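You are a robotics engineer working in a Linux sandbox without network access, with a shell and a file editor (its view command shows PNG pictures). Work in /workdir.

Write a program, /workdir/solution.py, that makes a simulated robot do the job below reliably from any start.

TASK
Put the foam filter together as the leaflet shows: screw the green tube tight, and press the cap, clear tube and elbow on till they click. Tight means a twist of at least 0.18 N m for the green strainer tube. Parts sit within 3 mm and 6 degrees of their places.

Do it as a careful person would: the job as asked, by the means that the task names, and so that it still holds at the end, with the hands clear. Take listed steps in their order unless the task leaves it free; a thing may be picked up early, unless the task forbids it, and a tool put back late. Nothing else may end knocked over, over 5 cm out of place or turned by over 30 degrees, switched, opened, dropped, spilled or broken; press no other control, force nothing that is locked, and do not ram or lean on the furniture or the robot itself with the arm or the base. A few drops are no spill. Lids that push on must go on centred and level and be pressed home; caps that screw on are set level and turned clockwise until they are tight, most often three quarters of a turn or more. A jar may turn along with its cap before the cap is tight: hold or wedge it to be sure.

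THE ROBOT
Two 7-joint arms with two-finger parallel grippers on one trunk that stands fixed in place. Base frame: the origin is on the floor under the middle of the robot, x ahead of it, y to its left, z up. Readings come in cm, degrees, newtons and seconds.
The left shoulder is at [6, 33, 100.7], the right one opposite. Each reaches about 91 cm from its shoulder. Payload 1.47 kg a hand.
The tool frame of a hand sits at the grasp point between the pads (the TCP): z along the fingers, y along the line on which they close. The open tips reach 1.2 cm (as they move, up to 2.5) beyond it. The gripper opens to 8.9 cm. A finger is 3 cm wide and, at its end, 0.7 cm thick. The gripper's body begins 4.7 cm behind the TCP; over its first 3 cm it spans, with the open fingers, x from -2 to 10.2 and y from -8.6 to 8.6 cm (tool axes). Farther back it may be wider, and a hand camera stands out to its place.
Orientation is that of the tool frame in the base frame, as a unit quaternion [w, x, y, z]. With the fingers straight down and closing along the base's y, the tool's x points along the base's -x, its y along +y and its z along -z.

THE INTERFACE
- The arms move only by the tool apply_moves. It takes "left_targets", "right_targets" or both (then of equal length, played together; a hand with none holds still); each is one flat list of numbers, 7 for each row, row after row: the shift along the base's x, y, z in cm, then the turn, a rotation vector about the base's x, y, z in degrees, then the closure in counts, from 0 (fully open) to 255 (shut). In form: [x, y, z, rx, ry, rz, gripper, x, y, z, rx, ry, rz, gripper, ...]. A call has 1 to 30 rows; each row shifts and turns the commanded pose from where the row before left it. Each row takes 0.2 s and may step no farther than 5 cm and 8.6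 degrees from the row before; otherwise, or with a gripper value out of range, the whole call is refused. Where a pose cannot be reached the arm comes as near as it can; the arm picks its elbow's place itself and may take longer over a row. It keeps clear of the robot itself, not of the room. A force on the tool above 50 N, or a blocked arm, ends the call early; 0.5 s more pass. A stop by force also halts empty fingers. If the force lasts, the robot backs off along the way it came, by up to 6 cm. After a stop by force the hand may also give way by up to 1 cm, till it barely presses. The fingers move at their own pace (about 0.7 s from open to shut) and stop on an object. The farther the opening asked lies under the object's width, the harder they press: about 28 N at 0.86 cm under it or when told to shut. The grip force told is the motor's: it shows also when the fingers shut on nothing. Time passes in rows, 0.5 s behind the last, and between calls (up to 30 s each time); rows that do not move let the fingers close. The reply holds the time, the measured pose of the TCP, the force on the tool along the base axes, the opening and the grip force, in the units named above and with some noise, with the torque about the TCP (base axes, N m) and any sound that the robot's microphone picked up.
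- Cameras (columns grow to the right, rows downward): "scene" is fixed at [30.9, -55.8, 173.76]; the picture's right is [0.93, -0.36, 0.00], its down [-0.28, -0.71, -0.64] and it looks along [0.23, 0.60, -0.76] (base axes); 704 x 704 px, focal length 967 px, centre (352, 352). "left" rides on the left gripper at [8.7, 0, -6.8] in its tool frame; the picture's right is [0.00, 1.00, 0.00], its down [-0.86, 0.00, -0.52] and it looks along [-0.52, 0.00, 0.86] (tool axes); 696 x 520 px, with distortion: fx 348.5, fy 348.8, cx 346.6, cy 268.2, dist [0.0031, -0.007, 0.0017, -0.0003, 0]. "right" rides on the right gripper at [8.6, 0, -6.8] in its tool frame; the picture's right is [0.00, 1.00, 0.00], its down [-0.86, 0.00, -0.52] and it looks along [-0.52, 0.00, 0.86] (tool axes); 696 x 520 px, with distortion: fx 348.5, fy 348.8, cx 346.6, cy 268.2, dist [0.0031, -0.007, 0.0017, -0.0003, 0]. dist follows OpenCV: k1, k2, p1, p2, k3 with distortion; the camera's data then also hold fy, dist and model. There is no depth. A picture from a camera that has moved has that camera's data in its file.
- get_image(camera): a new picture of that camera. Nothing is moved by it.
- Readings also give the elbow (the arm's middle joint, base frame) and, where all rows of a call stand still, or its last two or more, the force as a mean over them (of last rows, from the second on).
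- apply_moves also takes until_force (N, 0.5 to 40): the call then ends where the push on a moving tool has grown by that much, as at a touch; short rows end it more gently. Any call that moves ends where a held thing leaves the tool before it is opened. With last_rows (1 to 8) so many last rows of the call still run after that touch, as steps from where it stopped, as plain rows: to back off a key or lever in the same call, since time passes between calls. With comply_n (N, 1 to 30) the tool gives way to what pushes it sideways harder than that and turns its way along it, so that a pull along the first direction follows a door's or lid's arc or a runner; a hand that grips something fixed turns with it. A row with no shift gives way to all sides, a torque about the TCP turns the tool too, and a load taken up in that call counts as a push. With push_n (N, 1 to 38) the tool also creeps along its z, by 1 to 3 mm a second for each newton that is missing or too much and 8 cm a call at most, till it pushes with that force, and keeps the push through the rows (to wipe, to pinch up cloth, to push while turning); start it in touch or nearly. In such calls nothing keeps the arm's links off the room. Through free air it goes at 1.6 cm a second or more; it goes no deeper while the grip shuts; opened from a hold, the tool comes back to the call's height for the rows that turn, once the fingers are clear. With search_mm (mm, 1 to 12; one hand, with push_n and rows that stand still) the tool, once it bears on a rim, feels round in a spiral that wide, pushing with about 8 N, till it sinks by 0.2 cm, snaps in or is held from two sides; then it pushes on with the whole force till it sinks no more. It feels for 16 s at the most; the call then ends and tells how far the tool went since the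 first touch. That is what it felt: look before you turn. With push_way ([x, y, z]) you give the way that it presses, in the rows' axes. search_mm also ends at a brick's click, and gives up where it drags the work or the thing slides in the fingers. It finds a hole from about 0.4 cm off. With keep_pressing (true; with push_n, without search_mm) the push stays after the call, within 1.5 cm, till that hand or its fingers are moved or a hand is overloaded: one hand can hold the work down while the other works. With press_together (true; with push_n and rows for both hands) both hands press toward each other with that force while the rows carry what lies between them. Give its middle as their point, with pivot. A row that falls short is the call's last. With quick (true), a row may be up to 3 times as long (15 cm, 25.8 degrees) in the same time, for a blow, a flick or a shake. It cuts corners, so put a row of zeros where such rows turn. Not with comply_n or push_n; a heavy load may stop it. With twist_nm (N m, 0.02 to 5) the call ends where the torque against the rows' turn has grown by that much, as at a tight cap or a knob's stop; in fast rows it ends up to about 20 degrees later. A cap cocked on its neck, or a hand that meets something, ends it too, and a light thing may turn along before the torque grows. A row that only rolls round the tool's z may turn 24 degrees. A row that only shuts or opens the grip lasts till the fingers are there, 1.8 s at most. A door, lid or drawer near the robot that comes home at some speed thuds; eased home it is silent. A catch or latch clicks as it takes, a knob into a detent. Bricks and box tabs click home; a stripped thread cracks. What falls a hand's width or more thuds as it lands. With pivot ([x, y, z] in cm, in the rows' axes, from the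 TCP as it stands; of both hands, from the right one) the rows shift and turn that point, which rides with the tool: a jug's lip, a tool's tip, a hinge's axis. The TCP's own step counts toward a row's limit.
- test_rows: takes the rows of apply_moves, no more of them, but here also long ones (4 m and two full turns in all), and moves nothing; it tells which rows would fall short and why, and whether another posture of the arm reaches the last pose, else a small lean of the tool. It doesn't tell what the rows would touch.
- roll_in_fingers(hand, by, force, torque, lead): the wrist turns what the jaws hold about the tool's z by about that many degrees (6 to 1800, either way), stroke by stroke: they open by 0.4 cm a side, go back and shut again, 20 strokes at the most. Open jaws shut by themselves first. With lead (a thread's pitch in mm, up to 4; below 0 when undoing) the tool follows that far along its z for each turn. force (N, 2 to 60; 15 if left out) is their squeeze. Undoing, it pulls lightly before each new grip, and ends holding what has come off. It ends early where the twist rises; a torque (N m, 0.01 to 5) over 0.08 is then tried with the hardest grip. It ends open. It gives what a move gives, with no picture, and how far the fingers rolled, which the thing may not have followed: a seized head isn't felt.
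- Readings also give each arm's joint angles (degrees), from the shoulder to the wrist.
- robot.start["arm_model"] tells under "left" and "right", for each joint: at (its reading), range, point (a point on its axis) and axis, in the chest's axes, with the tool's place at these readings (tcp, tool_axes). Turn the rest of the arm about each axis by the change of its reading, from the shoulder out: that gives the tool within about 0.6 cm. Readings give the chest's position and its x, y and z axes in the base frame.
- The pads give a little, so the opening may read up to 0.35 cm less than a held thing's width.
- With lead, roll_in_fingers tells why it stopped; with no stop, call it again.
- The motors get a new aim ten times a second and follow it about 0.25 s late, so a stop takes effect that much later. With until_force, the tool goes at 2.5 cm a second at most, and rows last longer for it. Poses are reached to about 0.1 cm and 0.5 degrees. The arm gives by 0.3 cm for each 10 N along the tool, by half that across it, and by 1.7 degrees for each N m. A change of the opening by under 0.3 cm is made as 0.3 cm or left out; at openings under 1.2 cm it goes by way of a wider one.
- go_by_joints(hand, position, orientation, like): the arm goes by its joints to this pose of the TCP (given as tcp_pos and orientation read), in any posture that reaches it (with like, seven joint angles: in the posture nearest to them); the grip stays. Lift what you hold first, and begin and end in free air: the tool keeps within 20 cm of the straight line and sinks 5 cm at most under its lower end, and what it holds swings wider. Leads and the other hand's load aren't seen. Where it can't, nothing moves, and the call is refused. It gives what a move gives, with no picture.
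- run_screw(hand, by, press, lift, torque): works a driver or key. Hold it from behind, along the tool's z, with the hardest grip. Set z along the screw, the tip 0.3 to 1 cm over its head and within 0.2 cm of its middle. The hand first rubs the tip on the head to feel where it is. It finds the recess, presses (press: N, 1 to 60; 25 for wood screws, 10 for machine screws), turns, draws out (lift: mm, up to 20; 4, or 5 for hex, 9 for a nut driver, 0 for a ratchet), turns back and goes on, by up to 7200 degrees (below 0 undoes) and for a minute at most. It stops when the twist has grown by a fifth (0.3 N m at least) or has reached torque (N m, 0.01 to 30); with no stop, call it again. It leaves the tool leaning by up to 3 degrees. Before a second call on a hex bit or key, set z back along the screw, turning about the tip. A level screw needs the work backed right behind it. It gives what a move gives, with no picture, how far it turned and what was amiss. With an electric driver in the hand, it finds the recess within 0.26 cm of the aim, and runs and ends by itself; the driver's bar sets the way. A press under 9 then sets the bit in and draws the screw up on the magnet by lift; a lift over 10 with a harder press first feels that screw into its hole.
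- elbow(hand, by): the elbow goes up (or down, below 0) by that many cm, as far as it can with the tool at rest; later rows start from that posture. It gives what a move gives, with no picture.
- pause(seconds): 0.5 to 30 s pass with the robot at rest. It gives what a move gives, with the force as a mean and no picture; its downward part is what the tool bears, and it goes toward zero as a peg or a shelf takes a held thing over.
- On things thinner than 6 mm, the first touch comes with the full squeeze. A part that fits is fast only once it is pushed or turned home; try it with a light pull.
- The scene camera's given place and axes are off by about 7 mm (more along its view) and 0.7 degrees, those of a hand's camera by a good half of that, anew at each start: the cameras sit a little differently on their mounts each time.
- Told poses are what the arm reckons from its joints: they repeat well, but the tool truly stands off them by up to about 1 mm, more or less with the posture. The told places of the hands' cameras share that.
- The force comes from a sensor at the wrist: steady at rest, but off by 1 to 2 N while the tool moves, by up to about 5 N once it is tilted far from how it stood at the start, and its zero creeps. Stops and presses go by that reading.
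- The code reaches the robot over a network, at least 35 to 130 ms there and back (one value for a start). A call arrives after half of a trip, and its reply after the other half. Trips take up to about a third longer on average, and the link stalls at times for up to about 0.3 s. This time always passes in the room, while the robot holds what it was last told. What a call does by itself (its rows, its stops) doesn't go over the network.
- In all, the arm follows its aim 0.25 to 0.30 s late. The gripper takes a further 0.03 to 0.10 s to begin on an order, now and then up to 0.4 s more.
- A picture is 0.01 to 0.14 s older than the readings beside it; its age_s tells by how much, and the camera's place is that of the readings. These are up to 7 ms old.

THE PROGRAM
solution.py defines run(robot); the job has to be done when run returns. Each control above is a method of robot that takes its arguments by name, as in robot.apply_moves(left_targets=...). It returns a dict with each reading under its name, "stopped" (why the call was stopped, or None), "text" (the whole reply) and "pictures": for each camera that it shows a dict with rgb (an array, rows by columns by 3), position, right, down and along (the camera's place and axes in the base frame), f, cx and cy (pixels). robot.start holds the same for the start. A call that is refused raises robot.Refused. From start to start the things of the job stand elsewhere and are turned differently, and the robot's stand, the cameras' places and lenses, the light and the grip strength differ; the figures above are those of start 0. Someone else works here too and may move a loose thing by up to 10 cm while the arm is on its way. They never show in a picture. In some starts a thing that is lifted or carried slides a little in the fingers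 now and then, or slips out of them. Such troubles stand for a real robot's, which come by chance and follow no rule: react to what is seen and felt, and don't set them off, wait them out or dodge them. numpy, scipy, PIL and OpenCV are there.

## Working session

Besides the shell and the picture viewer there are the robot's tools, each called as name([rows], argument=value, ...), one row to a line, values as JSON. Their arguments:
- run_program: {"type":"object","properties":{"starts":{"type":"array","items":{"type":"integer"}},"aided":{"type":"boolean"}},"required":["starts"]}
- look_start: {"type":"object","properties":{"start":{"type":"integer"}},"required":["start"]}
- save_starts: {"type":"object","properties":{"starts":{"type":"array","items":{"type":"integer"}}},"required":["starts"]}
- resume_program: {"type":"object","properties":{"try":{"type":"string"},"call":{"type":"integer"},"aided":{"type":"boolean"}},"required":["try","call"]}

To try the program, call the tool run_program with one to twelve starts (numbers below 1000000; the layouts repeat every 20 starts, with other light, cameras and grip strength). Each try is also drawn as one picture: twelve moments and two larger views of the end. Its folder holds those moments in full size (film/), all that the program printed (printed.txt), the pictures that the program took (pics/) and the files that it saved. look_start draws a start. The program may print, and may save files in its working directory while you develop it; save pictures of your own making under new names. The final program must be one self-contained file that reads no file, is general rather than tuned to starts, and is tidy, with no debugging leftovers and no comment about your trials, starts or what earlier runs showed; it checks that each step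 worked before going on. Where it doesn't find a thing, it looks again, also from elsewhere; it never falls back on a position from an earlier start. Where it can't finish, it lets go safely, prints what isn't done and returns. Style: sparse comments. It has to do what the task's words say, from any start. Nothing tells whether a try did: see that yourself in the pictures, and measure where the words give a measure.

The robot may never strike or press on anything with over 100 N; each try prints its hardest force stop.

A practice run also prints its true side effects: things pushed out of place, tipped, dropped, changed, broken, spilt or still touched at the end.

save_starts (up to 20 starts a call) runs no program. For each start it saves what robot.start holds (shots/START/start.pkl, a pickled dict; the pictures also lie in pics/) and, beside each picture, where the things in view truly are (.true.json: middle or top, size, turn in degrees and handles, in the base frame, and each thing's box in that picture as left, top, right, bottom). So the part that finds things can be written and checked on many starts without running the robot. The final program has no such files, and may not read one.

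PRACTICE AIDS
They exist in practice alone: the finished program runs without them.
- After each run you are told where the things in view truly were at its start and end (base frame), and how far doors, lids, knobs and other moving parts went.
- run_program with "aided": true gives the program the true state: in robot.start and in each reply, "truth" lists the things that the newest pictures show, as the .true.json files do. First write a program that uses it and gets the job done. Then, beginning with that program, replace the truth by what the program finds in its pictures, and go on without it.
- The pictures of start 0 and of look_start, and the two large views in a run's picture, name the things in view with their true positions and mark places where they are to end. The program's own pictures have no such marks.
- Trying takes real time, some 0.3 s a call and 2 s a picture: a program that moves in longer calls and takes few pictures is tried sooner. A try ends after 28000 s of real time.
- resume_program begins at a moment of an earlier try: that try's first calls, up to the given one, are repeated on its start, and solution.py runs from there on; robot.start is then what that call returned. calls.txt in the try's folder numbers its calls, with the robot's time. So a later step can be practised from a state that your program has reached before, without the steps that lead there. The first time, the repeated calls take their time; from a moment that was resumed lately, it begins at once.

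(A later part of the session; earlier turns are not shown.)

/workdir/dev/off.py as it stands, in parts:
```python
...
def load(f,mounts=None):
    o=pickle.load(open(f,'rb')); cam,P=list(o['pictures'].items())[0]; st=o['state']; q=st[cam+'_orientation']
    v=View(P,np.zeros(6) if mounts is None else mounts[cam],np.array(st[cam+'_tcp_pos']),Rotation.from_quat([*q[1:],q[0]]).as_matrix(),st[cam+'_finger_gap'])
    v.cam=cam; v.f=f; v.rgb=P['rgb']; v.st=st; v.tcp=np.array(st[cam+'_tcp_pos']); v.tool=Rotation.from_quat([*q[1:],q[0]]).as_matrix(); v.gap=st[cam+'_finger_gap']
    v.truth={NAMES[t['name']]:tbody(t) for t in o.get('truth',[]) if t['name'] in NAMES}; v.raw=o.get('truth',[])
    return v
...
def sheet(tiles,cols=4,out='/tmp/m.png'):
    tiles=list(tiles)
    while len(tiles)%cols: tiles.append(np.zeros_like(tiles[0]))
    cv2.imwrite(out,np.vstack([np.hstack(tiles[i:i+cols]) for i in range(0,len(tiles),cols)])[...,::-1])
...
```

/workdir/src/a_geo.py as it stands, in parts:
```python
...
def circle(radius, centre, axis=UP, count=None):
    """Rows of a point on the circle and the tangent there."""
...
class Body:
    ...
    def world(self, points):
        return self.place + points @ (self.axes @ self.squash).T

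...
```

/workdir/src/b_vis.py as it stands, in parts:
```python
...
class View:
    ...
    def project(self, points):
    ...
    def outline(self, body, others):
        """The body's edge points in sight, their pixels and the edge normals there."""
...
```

View /workdir/start0/pics/000_scene.png

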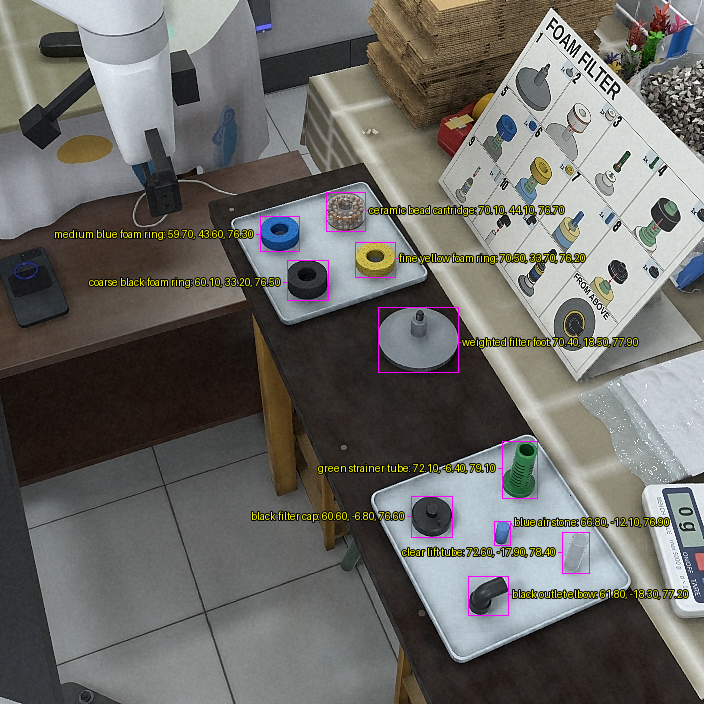

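```bash
cd /workdir && ls runs/009_start13 runs/008_start13 runs/010_start1 && sed -n '/^def run/,$p' solution.py && tail -50 runs/009_start13/printed.txt && cat /tmp/t2.py | head -60
```

```text
runs/008_start13:
calls.txt
film
film.png
pics
printed.txt
snap_001_right_.pkl
snap_002_left_.pkl
snap_003_left_blk_pre.pkl
snap_004_left_blk_held.pkl
snap_005_left_blk_over.pkl
snap_006_left_done.pkl
snap_007_left_blu_pre.pkl
snap_008_left_blu_held.pkl
snap_009_left_blu_over.pkl
snap_010_left_done.pkl
snap_011_left_yel_pre.pkl
snap_012_left_yel_held.pkl
snap_013_left_yel_over.pkl
snap_014_left_done.pkl
snap_015_right_.pkl
snap_016_right_stone_pre.pkl
snap_017_right_stone_held.pkl
snap_018_right_stone_over.pkl
snap_019_right_done.pkl
snap_020_right_.pkl
snap_021_right_cap_pre.pkl
snap_022_right_cap_held.pkl
snap_023_right_cap_over.pkl
snap_024_right_done.pkl
snap_025_right_.pkl
snap_026_right_clear_pre.pkl
snap_027_right_clear_held.pkl
snap_028_right_clear_over.pkl
snap_029_right_done.pkl
snap_030_right_.pkl
snap_031_right_elb_pre.pkl
snap_032_right_elb_held.pkl
snap_033_right_elb_over.pkl
snap_034_right_done.pkl
snap_035_left_.pkl
snap_036_scene_.pkl
solution.py

runs/009_start13:
calls.txt
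film
film.png
pics
printed.txt
snap_001_right_.pkl
snap_002_right_loose.pkl
snap_003_right_pressed.pkl
snap_004_right_done.pkl
snap_005_right_.pkl
snap_006_right_clear_pre.pkl
snap_007_right_clear_held.pkl
snap_008_right_clear_over.pkl
snap_009_right_loose.pkl
snap_010_right_pressed.pkl
snap_011_right_done.pkl
snap_012_right_.pkl
snap_013_right_elb_pre.pkl
snap_014_right_elb_held.pkl
snap_015_right_elb_over.pkl
snap_016_right_loose.pkl
snap_017_right_pressed.pkl
snap_018_right_done.pkl
snap_019_left_.pkl
snap_020_scene_.pkl
solution.py

runs/010_start1:
calls.txt
film
film.png
pics
printed.txt
snap_001_left_survey.pkl
snap_002_left_cal.pkl
snap_003_left_cal.pkl
snap_004_left_foot.pkl
snap_005_right_survey.pkl
snap_006_right_cal.pkl
snap_007_right_cal.pkl
snap_008_right_foot.pkl
snap_009_left_hand.pkl
snap_010_left_hand.pkl
snap_011_left_hand.pkl
solution.py
def run(robot):
    b = Bot(robot)
    for h in ('left', 'right'):
        s = 1 if h == 'left' else -1
        R = ori(0, 27); p = np.array([56, 22 * s, 117.]) - R @ np.array([8.7, 0, -6.8])
        b.last = robot.go_by_joints(hand=h, position=list(p + [0, 8 * s, 0]), orientation=R2quat(R), like=[0, -10, 0, 110, 0, 60, 0])
        b.remarks(); b.joints(h, 'ready'); print(b.last['clock'])
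    for h, ks in (('left', ('cart', 'yel', 'blk', 'blu')), ('right', ('green', 'cap', 'elb', 'clear'))):
        s = 1 if h == 'left' else -1
        b.snap(h, 'survey')
        c = np.mean([b.tp(k) for k in ks if k in b.T], axis=0); a = b.azim(h, c)
        b.look(h, c, 27, a + 40 * s, 12, 'cal')
        b.look(h, c - [2, 0, 0], 25, a - 40 * s, 38, 'cal')
        c = b.tp('foot'); a = b.azim(h, c)
        b.look(h, c + [0, 0, 1], 24, a, 45, 'foot')
        b.go(h, [50, 33 * s, 100], ori(0, 30))
    if abs(b.tp('foot')[0] - 59.8) < .2:
        b.go('right', [55, -12, 100], ori(0, 40), g=counts(5.6), still=3)
        b.go('left', [52, 20, 97], ori(-90, 85), still=3); b.snap('left', 'hand')
        b.go('right', [55, -12, 100], ori(90, 40), still=3); b.snap('left', 'hand')
        b.go('right', [55, -12, 100], ori(45, 0), still=3); b.snap('left', 'hand')
     clear [64.6, -1.3, 92.0] [89.0, 95.0] yaw -61.0 tilt 1
     foot [64.5, -1.3, 77.9] [75.0, 80.8] yaw -152.0 tilt 0
over t 395.4 p [64.17, -1.57, 94.28] F [-0.04, 0.14, 0.08] M [-0.04, -0.01, 0.0] gap 1.79 25.6
 [64.17, -1.57, 94.28] [23.4, 19.1, 4.5, 114.9, -7.6, 6.4, 6.0] [19.2, -26.78, 126.69]
  STOP stopped in row 6 (right hand): the force on the tool changed by as much as was asked; the commanded pose now lies on the row's line, as far along as the tool got
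  TEXT stopped in row 6 (right hand): the force on the tool changed by as much as was asked; the commanded pose now lies on the row's line, as far along as the tool got
landed t 397.4 p [64.13, -1.53, 93.59] F [0.0, -0.3, -0.2] M [-0.02, 0.07, 0.05] gap 1.79 25.3
open t 398.8 p [64.14, -1.51, 93.64] F [-0.01, 0.01, -0.05] M [-0.02, 0.0, 0.02] gap 3.01 0.1
     clear [64.5, -1.3, 90.6] [87.6, 93.6] yaw -71.0 tilt 0
above t 404.1 p [64.02, -1.53, 96.81] F [0.0, 0.08, 0.13] M [-0.01, 0.0, 0.01] gap 0.8 0.2
press [64.02 -1.53 96.51] t 407.0 p [64.04, -1.5, 96.57] F [-0.31, -0.01, 1.74] M [0.01, 0.06, 0.05] gap 0.8 0.4
press [64.02 -1.53 96.21] t 408.4 p [64.06, -1.46, 96.54] F [-0.56, -0.04, 5.03] M [-0.01, 0.01, 0.01] gap 0.8 0.4
press [63.96 -1.56 95.61] t 409.8 p [64.07, -1.42, 96.5] F [-0.93, -0.23, 9.95] M [0.0, -0.02, 0.01] gap 0.8 0.5
press [63.91 -1.59 95.01] t 411.2 p [64.11, -1.38, 96.47] F [-1.0, -0.1, 14.97] M [0.01, 0.01, 0.01] gap 0.83 0.7
press [63.85 -1.62 94.41] t 412.6 p [64.19, -1.3, 96.43] F [-0.4, 0.59, 20.17] M [0.06, -0.05, 0.04] gap 0.83 0.7
  TEXT heard: snap
press [63.79 -1.65 93.81] t 414.0 p [63.98, -1.44, 96.36] F [-6.42, -3.07, 26.8] M [0.07, 0.12, 0.09] gap 0.83 0.8
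 [63.98, -1.44, 96.36] [23.6, 17.0, 4.4, 115.8, -7.9, 5.4, 6.4] [18.31, -27.2, 127.2]
     clear [64.6, -1.2, 90.5] [87.5, 93.5] yaw -72.0 tilt 1
eased t 416.0 p [64.0, -1.47, 96.48] F [0.27, 0.08, 0.89] M [-0.03, 0.04, 0.03] gap 0.8 0.0
     cap [64.5, -1.3, 87.3] [86.1, 88.5] yaw -75.0 tilt 0
     clear [64.5, -1.3, 90.5] [87.5, 93.5] yaw -73.0 tilt 0
     foot [64.5, -1.3, 77.9] [75.0, 80.8] yaw -152.0 tilt 0
at t 426.4 p [50.0, -31.51, 78.58] F [-0.1, 0.0, 0.1] M [-0.01, 0.01, 0.02] gap 4.4 0.1
grip t 428.2 p [50.0, -31.51, 78.58] F [-0.06, 0.14, 0.09] M [-0.02, -0.02, 0.01] gap 2.37 27.5
lifted t 430.2 p [50.03, -31.45, 86.59] F [-0.23, -0.03, -0.05] M [0.0, 0.03, 0.03] gap 2.37 26.9
     elb [51.2, -31.4, 85.2] [83.4, 87.1] yaw 3.0 tilt 0
     elb [65.2, -0.9, 95.8] [93.9, 97.7] yaw 28.0 tilt 0
     foot [64.5, -1.3, 77.9] [75.0, 80.8] yaw -152.0 tilt 0
over t 437.0 p [64.15, -1.47, 97.15] F [-0.12, -0.03, 0.15] M [-0.03, 0.0, 0.01] gap 2.37 27.7
 [64.15, -1.47, 97.15] [30.9, 16.4, -2.3, 113.9, 2.9, 9.6, -2.3] [17.5, -26.41, 127.31]
  STOP stopped in row 6 (right hand): the force on the tool changed by as much as was asked; the commanded pose now lies on the row's line, as far along as the tool got
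  TEXT stopped in row 6 (right hand): the force on the tool changed by as much as was asked; the commanded pose now lies on the row's line, as far along as the tool got
landed t 438.8 p [64.19, -1.48, 96.6] F [-0.2, -0.4, -0.3] M [0.05, -0.02, 0.05] gap 2.37 27.5
open t 440.2 p [64.19, -1.48, 96.64] F [-0.12, -0.27, 0.08] M [0.04, 0.02, 0.06] gap 3.55 0.1
     elb [65.4, -0.9, 94.6] [92.5, 96.7] yaw 25.0 tilt 8
pipe t 444.4 p [64.06, -1.56, 96.92] F [-0.09, -0.24, 0.4] M [-0.02, 0.05, 0.04] gap 2.24 18.9
press [64.06 -1.56 96.62] t 447.2 p [64.07, -1.57, 96.81] F [-0.63, -0.36, 1.99] M [0.0, -0.01, 0.03] gap 2.24 18.1
press [64.06 -1.56 96.32] t 448.6 p [64.03, -1.59, 96.54] F [-1.59, -0.97, 3.51] M [-0.04, 0.03, 0.03] gap 2.24 18.3
press [63.95 -1.62 95.72] t 450.1 p [64.03, -1.59, 96.52] F [-3.48, -1.91, 9.88] M [-0.09, 0.04, 0.02] gap 2.24 17.8
press [63.78 -1.72 95.12] t 451.5 p [63.98, -1.63, 96.49] F [-2.32, -0.87, 15.0] M [-0.06, 0.0, 0.0] gap 2.24 18.0
  TEXT heard: snap
press [63.64 -1.78 94.52] t 452.9 p [63.91, -1.63, 96.4] F [-2.54, -1.88, 19.92] M [-0.09, -0.05, 0.03] gap 2.24 18.5
 [63.91, -1.63, 96.4] [30.7, 16.6, -2.1, 116.2, 2.6, 5.6, -2.1] [17.61, -26.3, 127.29]
     elb [65.2, -1.0, 94.3] [92.4, 96.1] yaw 23.0 tilt 0
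eased t 455.6 p [63.99, -1.54, 96.61] F [0.28, 0.07, 0.47] M [-0.01, 0.05, 0.04] gap 2.24 18.4
     cap [64.5, -1.0, 87.3] [86.1, 88.5] yaw -74.0 tilt 0
     clear [64.5, -1.0, 90.5] [87.5, 93.5] yaw -72.0 tilt 0
     elb [65.2, -0.8, 94.3] [92.4, 96.1] yaw 24.0 tilt 0
     foot [64.5, -1.0, 77.9] [75.0, 80.8] yaw -151.0 tilt 0
exec(open('/workdir/dev/off.py').read())
tiles=[]; out={}
for d in sorted(glob.glob('runs/010_*')):
    M={'left':np.zeros(6),'right':np.zeros(6)}; out[d]=M
    for h in M:
        V=[load(f,M) for f in sorted(glob.glob(d+f'/snap*{h}*')) if 'hand' not in f]
        B=calib_truth(V,M[h]); T={}
        for v in V: T.update(v.truth)
        print(d,h,M[h],{k[:5]:(b.place-T[k].place)[:2].round(2).tolist() for k,b in B.items()})
        if h=='right':
            for v in V[:3]:
                c=T['clear tube']; b,r=best_match([v],[c],[],(.2,.2)); t=tile(v,[b],n=210,text='%.2f'%r.edges,gam=1.5); 
                tiles.append(t); tiles.append(tile(v,[b],n=210,gam=1.5)); 
                U=v.outline(b,[])[1]; cc=(U.max(0)+U.min(0))/2; hh=(U.max(0)-U.min(0)).max()/2+10; sc=105/hh
                im=cv2.warpAffine(v.rgb,np.array([[sc,0,105-sc*cc[0]],[0,sc,105-sc*cc[1]]]),(210,210),flags=cv2.INTER_CUBIC).astype(float)
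                tiles[-1]=np.clip((im-np.median(im))*3+150,0,255).astype('uint8')
pickle.dump(out,open('/tmp/mounts.pkl','wb'))
sheet(tiles,6)
```

```bash
cd /workdir && ls shots/0 shots/0/pics && python3 - <<'E'
import json,glob,cv2,numpy as np
tiles=[]
for s in range(20):
    f=glob.glob(f'shots/{s}/pics/*scene.png')[0]
    t=json.load(open(f.replace('.png','.true.json')))
    if s==0: print(json.dumps(t)[:1500])
    im=cv2.imread(f)
    tiles.append(cv2.resize(im,(470,470),interpolation=cv2.INTER_AREA))
cv2.imwrite('/tmp/m.png',np.vstack([np.hstack(tiles[i:i+4]) for i in range(0,12,4)]))
E
```

```text
shots/0:
pics
start.pkl

shots/0/pics:
000_left.json
000_left.png
000_left.true.json
000_right.json
000_right.png
000_right.true.json
000_scene.json
000_scene.png
000_scene.true.json
{"time_s": 0.0, "things": [{"name": "weighted filter foot", "centre": [70.4, 18.5, 77.9], "size": [10.6, 10.6, 5.8], "yaw": 20.0, "tilt": 0, "foot_top_z": [75.0, 80.8], "box": [378, 307, 458, 372]}, {"name": "ceramic bead cartridge", "centre": [70.1, 44.1, 76.7], "size": [5.6, 5.5, 2.6], "yaw": -88.0, "tilt": 0, "foot_top_z": [75.4, 78.0], "box": [326, 192, 365, 231]}, {"name": "coarse black foam ring", "centre": [60.1, 33.2, 76.5], "size": [5.6, 5.5, 2.2], "yaw": -88.0, "tilt": 0, "foot_top_z": [75.4, 77.6], "box": [287, 260, 328, 300]}, {"name": "medium blue foam ring", "centre": [59.7, 43.6, 76.3], "size": [5.6, 5.5, 1.8], "yaw": -88.0, "tilt": 0, "foot_top_z": [75.4, 77.2], "box": [260, 216, 299, 251]}, {"name": "fine yellow foam ring", "centre": [70.5, 33.7, 76.2], "size": [5.6, 5.5, 1.6], "yaw": -88.0, "tilt": 0, "foot_top_z": [75.4, 77.0], "box": [355, 242, 395, 277]}, {"name": "blue air stone", "centre": [66.8, -12.1, 76.9], "size": [1.4, 1.4, 3.0], "yaw": -88.0, "tilt": 0, "foot_top_z":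 [75.4, 78.4], "box": [494, 521, 510, 545]}, {"name": "green strainer tube", "centre": [72.1, -6.4, 79.1], "size": [3.8, 3.8, 7.4], "yaw": -88.0, "tilt": 0, "foot_top_z": [75.4, 82.8], "box": [502, 441, 537, 498]}, {"name": "black filter cap", "centre": [60.6, -6.8, 76.6], "size": [4.6, 4.6, 2.4], "yaw": -88.0, "tilt": 0, "foot_top_z": [75.4, 77.8], "box": [411, 496, 452, 537]}, {"name": "clear lift tube", "centre": [72.6, -17.9, 78.4], "size": [1.8, 1.8, 6.0], "yaw": -88.0, "tilt": 0,
```

View /tmp/m.png

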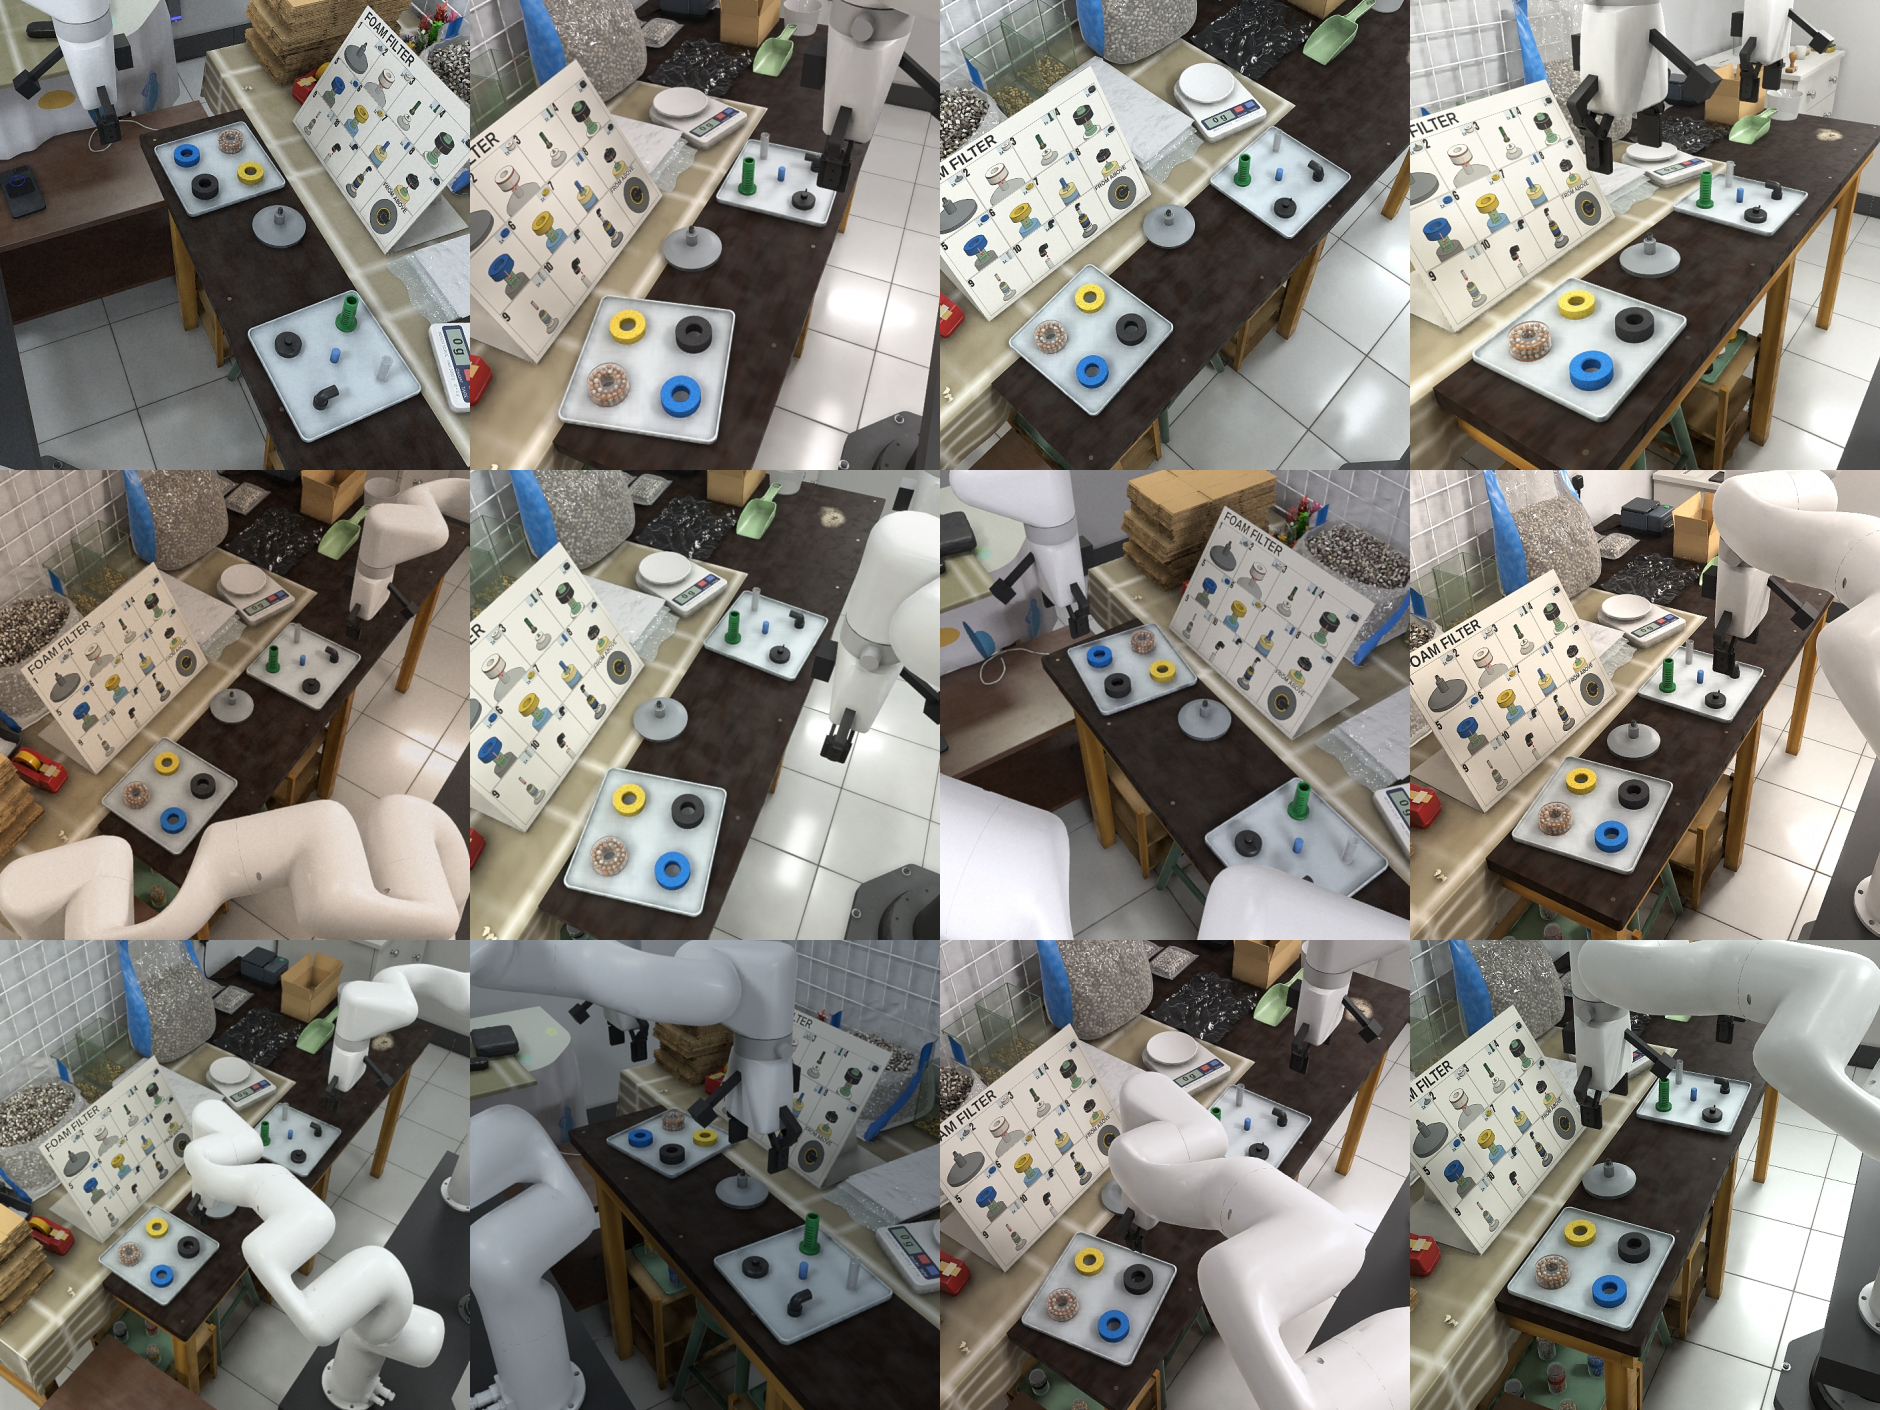

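```bash
cd /workdir && grep -l "pop" runs/*/printed.txt; grep -B3 -A3 "pop" runs/*/printed.txt | cut -c1-220 | head -30; echo; sed -n '/^def run/,$p' runs/007_start13/solution.py; cut -c1-200 runs/007_start13/printed.txt | tail -60
```

```text
runs/008_start13/printed.txt
runs/008_start13/printed.txt-press [63.41 -1.98 85.63] t 378.4 p [64.12, -1.5, 88.7] F [0.35, 0.22, 31.87] M [0.11, -0.18, 0.03] gap 4.51 27.0
runs/008_start13/printed.txt- [64.12, -1.5, 88.7] [24.0, 26.0, 1.1, 117.3, -22.1, -6.3, 18.9] [21.99, -25.8, 124.7]
runs/008_start13/printed.txt-: [[1.0, 0.0, 0.0007], [0.0, 1.0, 0.0], [-0.0007, 0.0, 1.0]] ['stopped', 'text', 'clock', 'chest position', 'chest axes', 'truth', 'pictures']
runs/008_start13/printed.txt:  TEXT heard: pop
runs/008_start13/printed.txt-eased t 379.6 p [64.1, -1.53, 88.74] F [1.24, 0.72, 1.35] M [-0.06, 0.0, 0.01] gap 4.51 27.3
runs/008_start13/printed.txt-     cap [64.5, -1.3, 87.4] [86.2, 88.6] yaw -74.0 tilt 0
runs/008_start13/printed.txt-     foot [64.5, -1.3, 77.9] [75.0, 80.8] yaw -152.0 tilt 0

def run(robot):
    b = Bot(robot)
    h = 'right'
    b.last = robot.pause(seconds=0.5); b.g[h] = counts(1.5)
    b.snap(h, 'start')
    op, sh = counts(3.4), counts(1.3)
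    b.grip(h, op, 2)
    A = Aim(b, h)
    base = np.array([64.6, -1.4, 79.6]); a0 = b.azim(h, base)
    def pose(a, d, g, f=0):
        R = ori(a, 40); return base + hold_offset(R, 2.4, 3.2) + [f*np.cos(np.radians(a)), f*np.sin(np.radians(a)), -d], R, g
    a = a0 + 25
    A.path([pose(x, 0, op) for x in np.linspace(a0 + 15, a, 3)[1:]] + [pose(a, 0, op), pose(a, 0, sh)], still=2); b.show(h, 'shut')
    def loc(): 
        R = ori(a, 0); return (R.T @ np.array(b.last[h + '_mean force'])).round(1) * [1, -1, -1], (R.T @ (b.pos(h) - pose(a, 0, 0)[0])).round(2) * [1, -1, -1]
    for d in (0.1, 0.2, 0.4, 0.6, 0.8, 1.0, 1.2, 1.4):
        A.path([pose(a, d, sh)], still=3); print('down', d, *loc())
        if b.last[h + '_mean force'][2] > 24: break
    for i in range(2): b.last = robot.pause(seconds=1); print('wait', *loc())
    for f in (0.1, 0.2, 0.0, -0.1, -0.2, 0):
        A.path([pose(a, d, sh, f)], still=3); print('fwd', f, *loc())
    for i in range(24):
        a -= 2
        A.path([pose(a, d, sh)], still=3); print('tw', round(a - a0, 1), round(np.degrees(np.arctan2(b.rot(h)[1, 0], b.rot(h)[0, 0])) - a0, 1), twist(b, h, base, 3), *loc())
        if i % 4 == 3: b.snap(h); tell(b, 'green', 'foot')
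shut t 215.3 p [64.34, -1.85, 85.68] F [0.46, 0.0, 0.34] M [-0.1, 0.04, 0.01] gap 2.37 27.6
down 0.1 [-1.5 -0.3  2.3] [-0.02 -0.05  0.01]
down 0.2 [-0.8 -0.2  3.8] [-0.02 -0.05  0.01]
down 0.4 [-2.   0.5  6.5] [-0.02 -0.05  0.01]
down 0.6 [-3.3  1.2  9.1] [-0.01 -0.06  0.01]
down 0.8 [-4.4  1.8 11.8] [-0.01 -0.06  0.01]
down 1.0 [-5.7  2.5 14.4] [-0.01 -0.07 -0.  ]
down 1.2 [-6.6  2.9 16.8] [ 0.02 -0.05  0.01]
down 1.4 [-7.7  3.4 19.4] [ 0.06 -0.07  0.01]
wait [-7.3  3.3 19.3] [ 0.1  -0.08  0.01]
wait [-6.9  3.1 19.1] [ 0.11 -0.08  0.01]
fwd 0.1 [-7.3  2.6 19. ] [ 0.13 -0.08  0.01]
fwd 0.2 [-5.5  2.1 18.4] [ 0.29 -0.12  0.01]
fwd 0.0 [-0.7  0.3 16.8] [ 0.28 -0.12  0.01]
fwd -0.1 [ 1.4 -0.3 16.1] [ 0.28 -0.12  0.01]
fwd -0.2 [ 3.4 -0.8 15.4] [ 0.26 -0.12  0.01]
fwd 0 [-0.8  0.1 16.4] [ 0.28 -0.12  0.01]
tw 23.0 23.8 [0.3, 0.24, 0.22] [-0.5 -0.1 16.2] [ 0.29 -0.1  -0.  ]
tw 21.0 22.3 [0.327, 0.277, 0.247] [-1.4  1.  16.6] [ 0.3  -0.09 -0.  ]
tw 19.0 20.1 [0.328, 0.269, 0.18] [-0.9 -0.3 16.3] [ 0.34 -0.08 -0.02]
tw 17.0 18.3 [0.32, 0.27, 0.26] [-0.2 -0.3 16.2] [ 0.37 -0.04 -0.03]
     green [64.9, -1.0, 83.3] [79.6, 87.0] yaw -119.0 tilt 0
     foot [64.9, -1.0, 77.9] [75.0, 80.8] yaw -154.0 tilt 0
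tw 15.0 16.3 [0.351, 0.251, 0.191] [ 1.  -0.6 16. ] [ 0.35 -0.05 -0.04]
tw 13.0 13.8 [0.4, 0.251, 0.221] [ 1.6 -0.4 16. ] [ 0.37 -0.05 -0.05]
tw 11.0 12.2 [0.371, 0.291, 0.281] [ 0.4 -1.  15.3] [ 0.34 -0.04 -0.05]
tw 9.0 9.9 [0.381, 0.331, 0.301] [ 0.7 -0.7 15.3] [ 0.35 -0.01 -0.06]
     green [64.9, -1.1, 83.3] [79.6, 87.0] yaw -125.0 tilt 0
     foot [64.9, -1.1, 77.9] [75.0, 80.8] yaw -161.0 tilt 0
tw 7.0 7.8 [0.28, 0.2, 0.23] [ 1.   0.5 15.1] [ 0.38  0.   -0.07]
tw 5.0 5.7 [0.26, 0.23, 0.21] [-0.8  0.5 15.4] [ 0.37  0.01 -0.08]
tw 3.0 3.9 [0.281, 0.17, 0.16] [-1.1  0.4 15.4] [ 0.35  0.03 -0.08]
tw 1.0 1.7 [0.33, 0.27, 0.21] [-0.4  0.1 15.2] [ 0.37  0.02 -0.09]
     green [65.0, -1.1, 83.3] [79.6, 87.0] yaw -132.0 tilt 0
     foot [65.0, -1.1, 77.9] [75.0, 80.8] yaw -167.0 tilt 0
tw -1.0 0.1 [0.27, 0.18, 0.23] [ 1.4 -0.2 14.7] [ 0.34  0.05 -0.1 ]
tw -3.0 -2.4 [0.279, 0.279, 0.199] [ 0.7  0.4 14.9] [ 0.35  0.06 -0.11]
tw -5.0 -4.4 [0.34, 0.269, 0.259] [ 0.2  0.7 15.2] [ 0.33  0.07 -0.12]
tw -7.0 -6.6 [0.319, 0.258, 0.208] [ 0.3  0.9 15.6] [ 0.31  0.11 -0.15]
     green [64.9, -1.1, 83.3] [79.6, 87.0] yaw -135.0 tilt 0
     foot [64.9, -1.1, 77.9] [75.0, 80.8] yaw -171.0 tilt 0
tw -9.0 -8.2 [0.269, 0.268, 0.208] [ 0.5  1.  15.6] [ 0.29  0.12 -0.16]
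tw -11.0 -10.5 [0.268, 0.258, 0.188] [ 0.4  1.1 15.8] [ 0.28  0.14 -0.18]
tw -13.0 -12.6 [0.228, 0.16, 0.14] [-0.5  0.7 15.2] [ 0.28  0.16 -0.19]
tw -15.0 -14.2 [0.316, 0.196, 0.216] [ 1.1  1.2 14.9] [ 0.27  0.18 -0.21]
     green [65.0, -1.1, 83.3] [79.6, 87.0] yaw -136.0 tilt 0
     foot [65.0, -1.1, 77.9] [75.0, 80.8] yaw -171.0 tilt 0
tw -17.0 -16.4 [0.261, 0.21, 0.16] [-0.6  0.5 15.6] [ 0.25  0.19 -0.23]
tw -19.0 -18.7 [0.249, 0.229, 0.179] [-0.6  1.  15.7] [ 0.25  0.21 -0.26]
tw -21.0 -20.7 [0.259, 0.21, 0.15] [-0.7  0.9 15.5] [ 0.23  0.22 -0.28]
tw -23.0 -22.6 [0.255, 0.225, 0.185] [ 0.9  1.5 14.9] [ 0.23  0.22 -0.29]
     green [65.0, -1.1, 83.3] [79.6, 87.0] yaw -138.0 tilt 0
     foot [65.0, -1.1, 77.9] [75.0, 80.8] yaw -173.0 tilt 0
```

```bash
cd /workdir && cat > /tmp/t4.py <<'E'
exec(open('/workdir/dev/off.py').read())
M=pickle.load(open('/tmp/m13.pkl','rb')); print(M)
MM=pickle.load(open('/tmp/mounts.pkl','rb'))
tiles=[]
def raw(v,b,n=300):
    U=v.outline(b,[])[1]; cc=(U.max(0)+U.min(0))/2; hh=(U.max(0)-U.min(0)).max()/2+6; sc=n/2/hh
    im=cv2.warpAffine(v.rgb,np.array([[sc,0,n/2-sc*cc[0]],[0,sc,n/2-sc*cc[1]]]),(n,n),flags=cv2.INTER_CUBIC).astype(float)
    im=np.clip(im*255/ (2.2*np.median(im[n//3:2*n//3,n//3:2*n//3])),0,255).astype('uint8')
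    u=(v.project(b.world(np.array([2.5,0,1.4])))-cc)*sc+n/2
    cv2.circle(im,tuple(u.astype(int)),3,(255,0,0),-1)
    return im
for f in ['008_start13/snap_021_right_cap_pre','008_start13/snap_022_right_cap_held','008_start13/snap_023_right_cap_over','008_start13/snap_024_right_done','009_start13/snap_002_right_loose','009_start13/snap_004_right_done','009_start13/snap_011_right_done','009_start13/snap_018_right_done']:
    v=load('runs/'+f+'.pkl',M)
    if 'cap' in v.truth: tiles.append(raw(v,v.truth['cap']))
for d in sorted(glob.glob('runs/010_*')):
    for k in ('006','007'):
        v=load(glob.glob(d+f'/snap_{k}*')[0],MM[d]); tiles.append(raw(v,v.truth['cap']))
sheet(tiles,5)
E
python3 /tmp/t4.py
```

```text
{'left': array([ 0.22,  0.46,  0.85,  0.08, -0.16,  0.12]), 'right': array([ 0.07, -0.28, -0.17,  0.14,  0.31,  0.41])}
```

View /tmp/m.png

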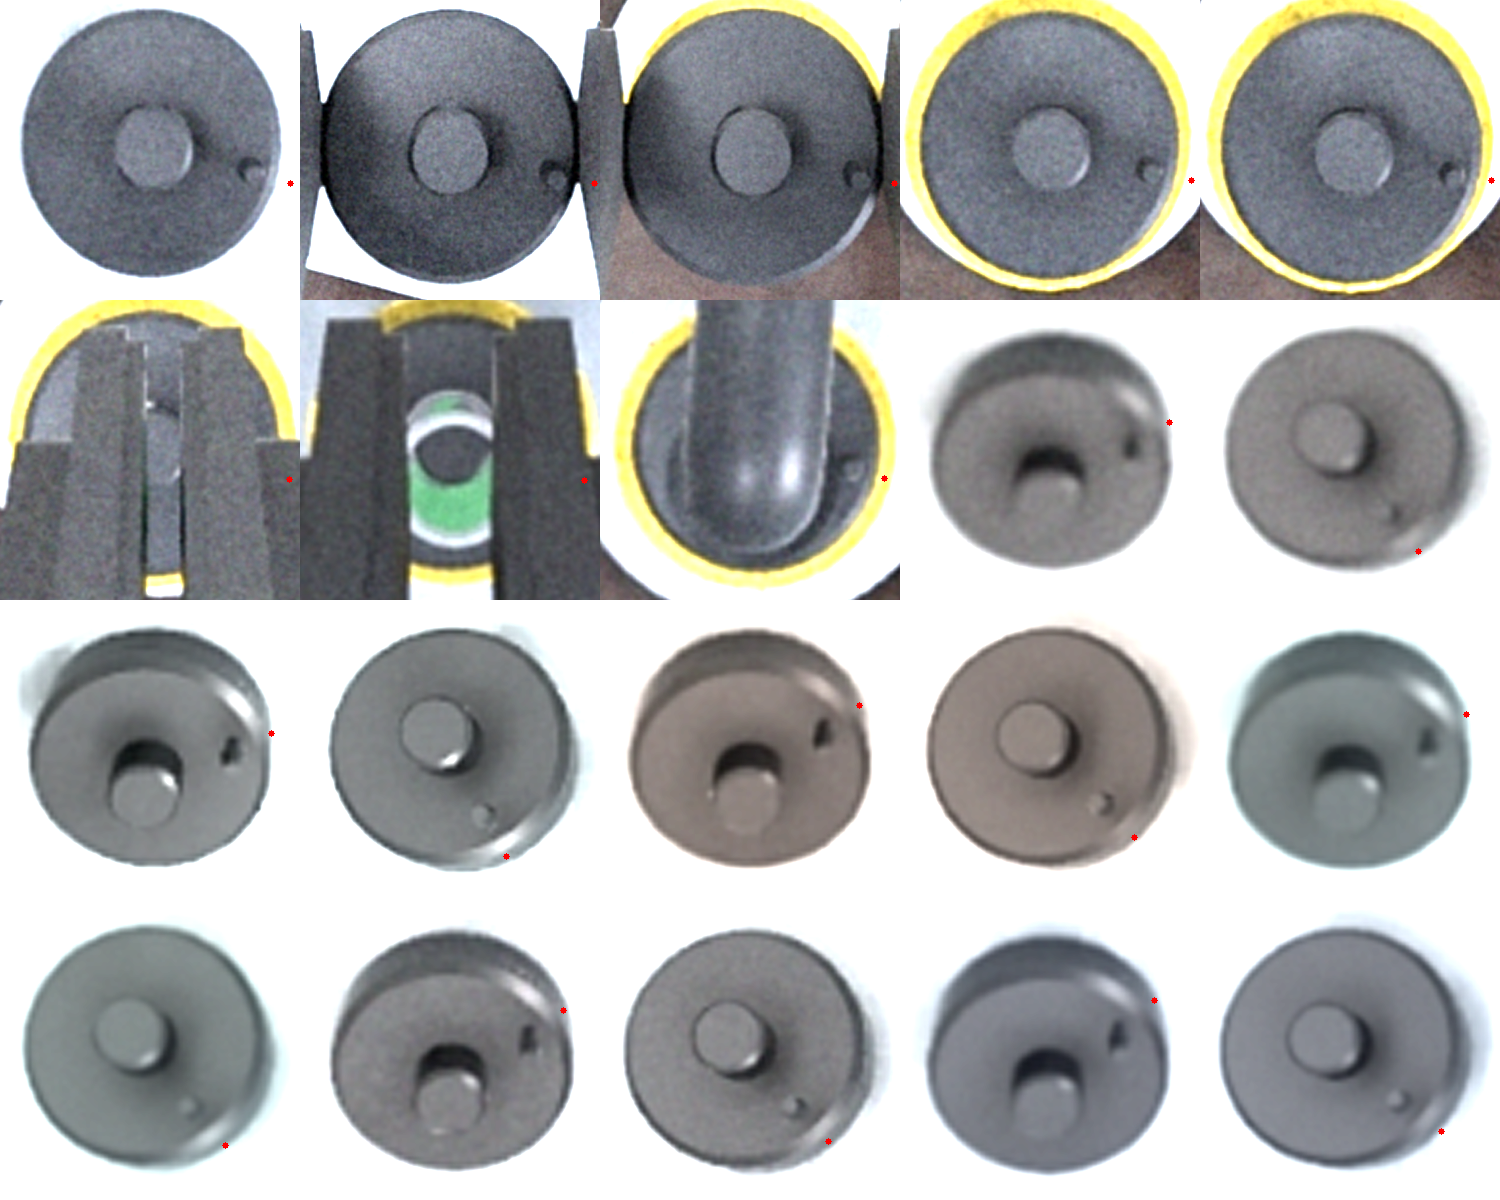

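```bash
cd /workdir && sed -n '/^def run/,$p' runs/009_start13/solution.py; head -42 runs/008_start13/printed.txt | cut -c1-150; cat /tmp/t1.py | head -40
```

```text
def run(robot):
    b = Bot(robot)
    h = 'right'
    b.last = robot.pause(seconds=0.5); b.g[h] = counts(3.7); b.g['left'] = counts(7)
    b.snap(h)
    def land(k, n):
        b.by(h, [0, 0, -n], 8, still=3, until_force=6); b.show(h, 'landed')
        b.grip(h, counts(b.last[h + '_finger_gap'] + 1.2)); b.show(h, 'open'); b.by(h, [0, 0, 3], 2, still=1); b.snap(h, 'loose'); tell(b, k)
    land('cap', 2)
    R = b.rot(h); t = b.T['cap']
    b.go(h, corner_to(b, h, 0.3, t['centre'], t['foot_top_z'][1] + 1.5, R), g=counts(0.3), still=4)
    b.go(h, corner_to(b, h, 0.3, t['centre'], t['foot_top_z'][1] + 0.3, R), still=2); b.show(h, 'above')
    press(b, h, 'cap', extra=1)
    b.by(h, [0, 0, 4], 2, still=1); b.snap(h, 'done'); tell(b, 'cap', 'foot')
    zc = b.T['cap']['foot_top_z'][1] - 75
    b.go(h, [55, -28, 97], ori(0, 40)); b.snap(h)
    pick(b, h, 'clear', 1.8, 2.5, 0.9)
    over(b, h, 'clear', 1.8, 2.5, zc + 0.4)
    land('clear', 2)
    R = b.rot(h); t = b.T['clear']
    b.go(h, corner_to(b, h, 0.8, t['centre'], t['foot_top_z'][1] + 1.5, R), still=1)
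    b.grip(h, counts(0.8), 3)
    b.go(h, corner_to(b, h, 0.8, t['centre'], t['foot_top_z'][1] + 0.3, R), still=2); b.show(h, 'above')
    press(b, h, 'clear')
    b.by(h, [0, 0, 4], 2, still=1); b.snap(h, 'done'); tell(b, 'cap', 'clear', 'foot')
    zc = b.T['clear']['foot_top_z'][1] - 75
    b.go(h, [55, -28, 102], ori(0, 40)); b.snap(h)
    pick(b, h, 'elb', 2.4, 0.3, 0.9, az=3)
    over(b, h, 'elb', 2.4, 0.3, zc + 0.4)
    land('elb', 2)
    R = b.rot(h); t = b.T['elb']; e = base_of(b, 'clear')
    b.go(h, corner_to(b, h, 2, e, t['foot_top_z'][0] + 1.55, R), still=2)
    b.grip(h, counts(1.8), 3); b.show(h, 'pipe')
    press(b, h, 'elb')
    b.grip(h, counts(3.5), 2)
    b.by(h, [0, 0, 5], 2, still=1); b.snap(h, 'done'); tell(b, 'cap', 'clear', 'elb', 'foot')
    b.go(h, [55, -28, 102], ori(0, 40)); b.snap('left'); b.snap('scene')
at t 225.3 p [56.42, 17.05, 78.27] F [0.0, 0.4, 0.0] M [-0.05, 0.01, -0.04] gap 7.52 0.1
grip t 227.9 p [56.42, 17.06, 78.29] F [-0.01, 0.41, 0.15] M [-0.04, 0.01, -0.04] gap 5.31 0.7
lifted t 229.9 p [56.38, 17.03, 86.29] F [0.18, 0.41, -0.05] M [-0.03, 0.02, -0.03] gap 5.31 0.6
     blk [56.6, 17.1, 84.5] [83.4, 85.6] yaw -84.0 tilt 0
     blk [64.6, -1.3, 88.5] [87.4, 89.7] yaw -97.0 tilt 0
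     foot [64.6, -1.4, 77.9] [75.0, 80.8] yaw -152.0 tilt 0
over t 235.6 p [64.39, -1.25, 90.37] F [0.44, 0.28, -0.16] M [-0.04, 0.06, -0.05] gap 5.31 0.6
 [64.39, -1.25, 90.37] [-99.8, -41.4, 125.2, 104.7, 79.1, 22.9, -53.7] [13.9, 12.41, 120.69]
in t 237.6 p [64.41, -1.33, 89.2] F [0.69, -0.16, -0.17] M [-0.05, 0.02, -0.05] gap 5.6 7.1
down t 240.8 p [64.43, -1.32, 83.98] F [0.3, 0.39, 0.72] M [-0.02, 0.04, -0.04] gap 5.6 7.8
sink t 242.2 p [64.4, -1.33, 83.66] F [0.23, 0.41, -0.1] M [-0.03, 0.05, -0.04] gap 5.6 8.0
sink t 243.7 p [64.4, -1.3, 83.37] F [0.51, 0.18, 0.19] M [-0.03, 0.06, -0.04] gap 5.6 7.8
sink t 245.1 p [64.44, -1.3, 83.28] F [0.05, 0.17, 3.16] M [-0.05, 0.06, -0.05] gap 5.6 7.7
     blk [64.6, -1.3, 81.5] [80.4, 82.6] yaw -97.0 tilt 0
     foot [64.5, -1.3, 77.9] [75.0, 80.8] yaw -152.0 tilt 0
at t 255.6 p [55.27, 27.48, 78.29] F [0.2, 0.4, 0.1] M [-0.04, 0.03, -0.04] gap 7.65 0.0
grip t 257.4 p [55.26, 27.47, 78.32] F [0.14, 0.47, 0.37] M [-0.05, 0.05, -0.05] gap 5.15 1.3
lifted t 259.4 p [55.28, 27.45, 86.33] F [0.04, 0.27, -0.24] M [-0.04, 0.03, -0.03] gap 5.15 1.3
     blu [55.6, 27.5, 84.3] [83.4, 85.2] yaw -83.0 tilt 0
     blu [64.6, -1.3, 88.2] [87.3, 89.2] yaw -108.0 tilt 0
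     foot [64.5, -1.3, 77.9] [75.0, 80.8] yaw -152.0 tilt 0
over t 266.3 p [64.33, -1.17, 90.32] F [0.17, 0.32, -0.05] M [-0.03, 0.02, -0.02] gap 5.15 1.1
 [64.33, -1.17, 90.32] [-126.6, -28.2, 159.2, 109.0, 46.7, 6.5, -37.0] [18.3, 19.52, 124.2]
  STOP stopped in row 4 (left hand): the held thing left the tool; the commanded pose is now the measured one
  TEXT stopped in row 4 (left hand): the held thing left the tool; the commanded pose is now the measured one
in t 267.6 p [64.32, -1.25, 89.16] F [-0.7, 0.2, 0.2] M [-0.04, 0.05, -0.03] gap 5.15 1.2
  STOP stopped in row 4 (left hand): the force on the tool changed by as much as was asked; the commanded pose now lies on the row's line, as far alon
  TEXT stopped in row 4 (left hand): the force on the tool changed by as much as was asked; the commanded pose now lies on the row's line, as far alon
down t 268.9 p [64.32, -1.2, 88.73] F [0.0, 0.7, -0.1] M [-0.09, 0.01, -0.06] gap 5.44 9.2
sink t 270.9 p [64.29, -1.23, 88.39] F [-0.39, 1.04, 1.48] M [-0.05, 0.02, -0.05] gap 5.44 10.9
sink t 272.3 p [64.28, -1.19, 88.18] F [-0.36, 0.67, 0.64] M [-0.06, 0.01, -0.05] gap 5.44 11.2
sink t 273.7 p [64.27, -1.23, 87.83] F [0.01, 0.68, 0.03] M [-0.05, 0.0, -0.04] gap 5.44 11.1
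sink t 275.1 p [64.26, -1.23, 87.52] F [-0.05, 0.52, -0.22] M [-0.07, -0.01, -0.04] gap 5.44 11.1
sink t 276.5 p [64.27, -1.23, 87.22] F [0.34, 0.53, -0.06] M [-0.05, 0.01, -0.04] gap 5.44 10.6
     blu [64.5, -1.3, 83.5] [82.6, 84.4] yaw -106.0 tilt 0
     foot [64.5, -1.3, 77.9] [75.0, 80.8] yaw -152.0 tilt 0
at t 286.6 p [66.64, 18.14, 78.27] F [0.3, 0.4, -0.2] M [-0.05, 0.01, -0.06] gap 7.6 0.0
grip t 288.2 p [66.65, 18.15, 78.33] F [0.38, 0.53, 0.64] M [-0.05, 0.02, -0.06] gap 4.93 3.1
lifted t 290.2 p [66.64, 18.07, 86.28] F [0.2, 0.25, -0.13] M [-0.02, -0.01, -0.03] gap 4.93 2.7
     yel [67.0, 18.0, 84.1] [83.3, 84.9] yaw -85.0 tilt 0
     yel [64.6, -1.3, 88.2] [87.4, 89.0] yaw -102.0 tilt 0
     foot [64.5, -1.3, 77.9] [75.0, 80.8] yaw -152.0 tilt 0
exec(open('/workdir/dev/off.py').read())
tiles=[]; MM=pickle.load(open('/tmp/mounts.pkl','rb'))
for d in sorted(glob.glob('runs/010_*')):
    for f in sorted(glob.glob(d+'/*survey*')):
        v=load(f); found=[]
        names=['foot','black ring','blue ring','yellow ring','cartridge'] if v.cam=='left' else ['green tube','air stone','cap','elbow','clear tube']
        for k in names:
            t=time.time()
            poses=[Body(k,[0,0,BENCH if k=='foot' else TRAY],spin(a)) for a in (range(0,360,30) if k=='elbow' else [0])]
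            V=[v]
            if k=='clear tube': V=[load(g,MM[d]) for g in sorted(glob.glob(d+'/*right*'))[:3]]
            b,r=sweep(V,poses,found,[62,20 if v.cam=='left' else -20],28,spread=(1,1,.01 if len(V)>1 else .5,.05,.05,10))
            T=v.truth.get(k)
            print(d[9:],k,np.array(r),(b.place-T.place) if T else None,'%.0f'%(b.heading()-T.heading()) if k=='elbow' and T else '','%.1fs'%(time.time()-t))
            if k=='clear tube':
                print('   ',[np.array(x.rate(b)) for x in V]); b2,r2=sweep(V,poses,found+[Body('foot',b.place)],[62,-20],28); print('    second',np.array(r2),b2.place)
            found.append(b); tiles.append(tile(V[len(V)//2],[b],n=190,text=k))
sheet(tiles,10)
```

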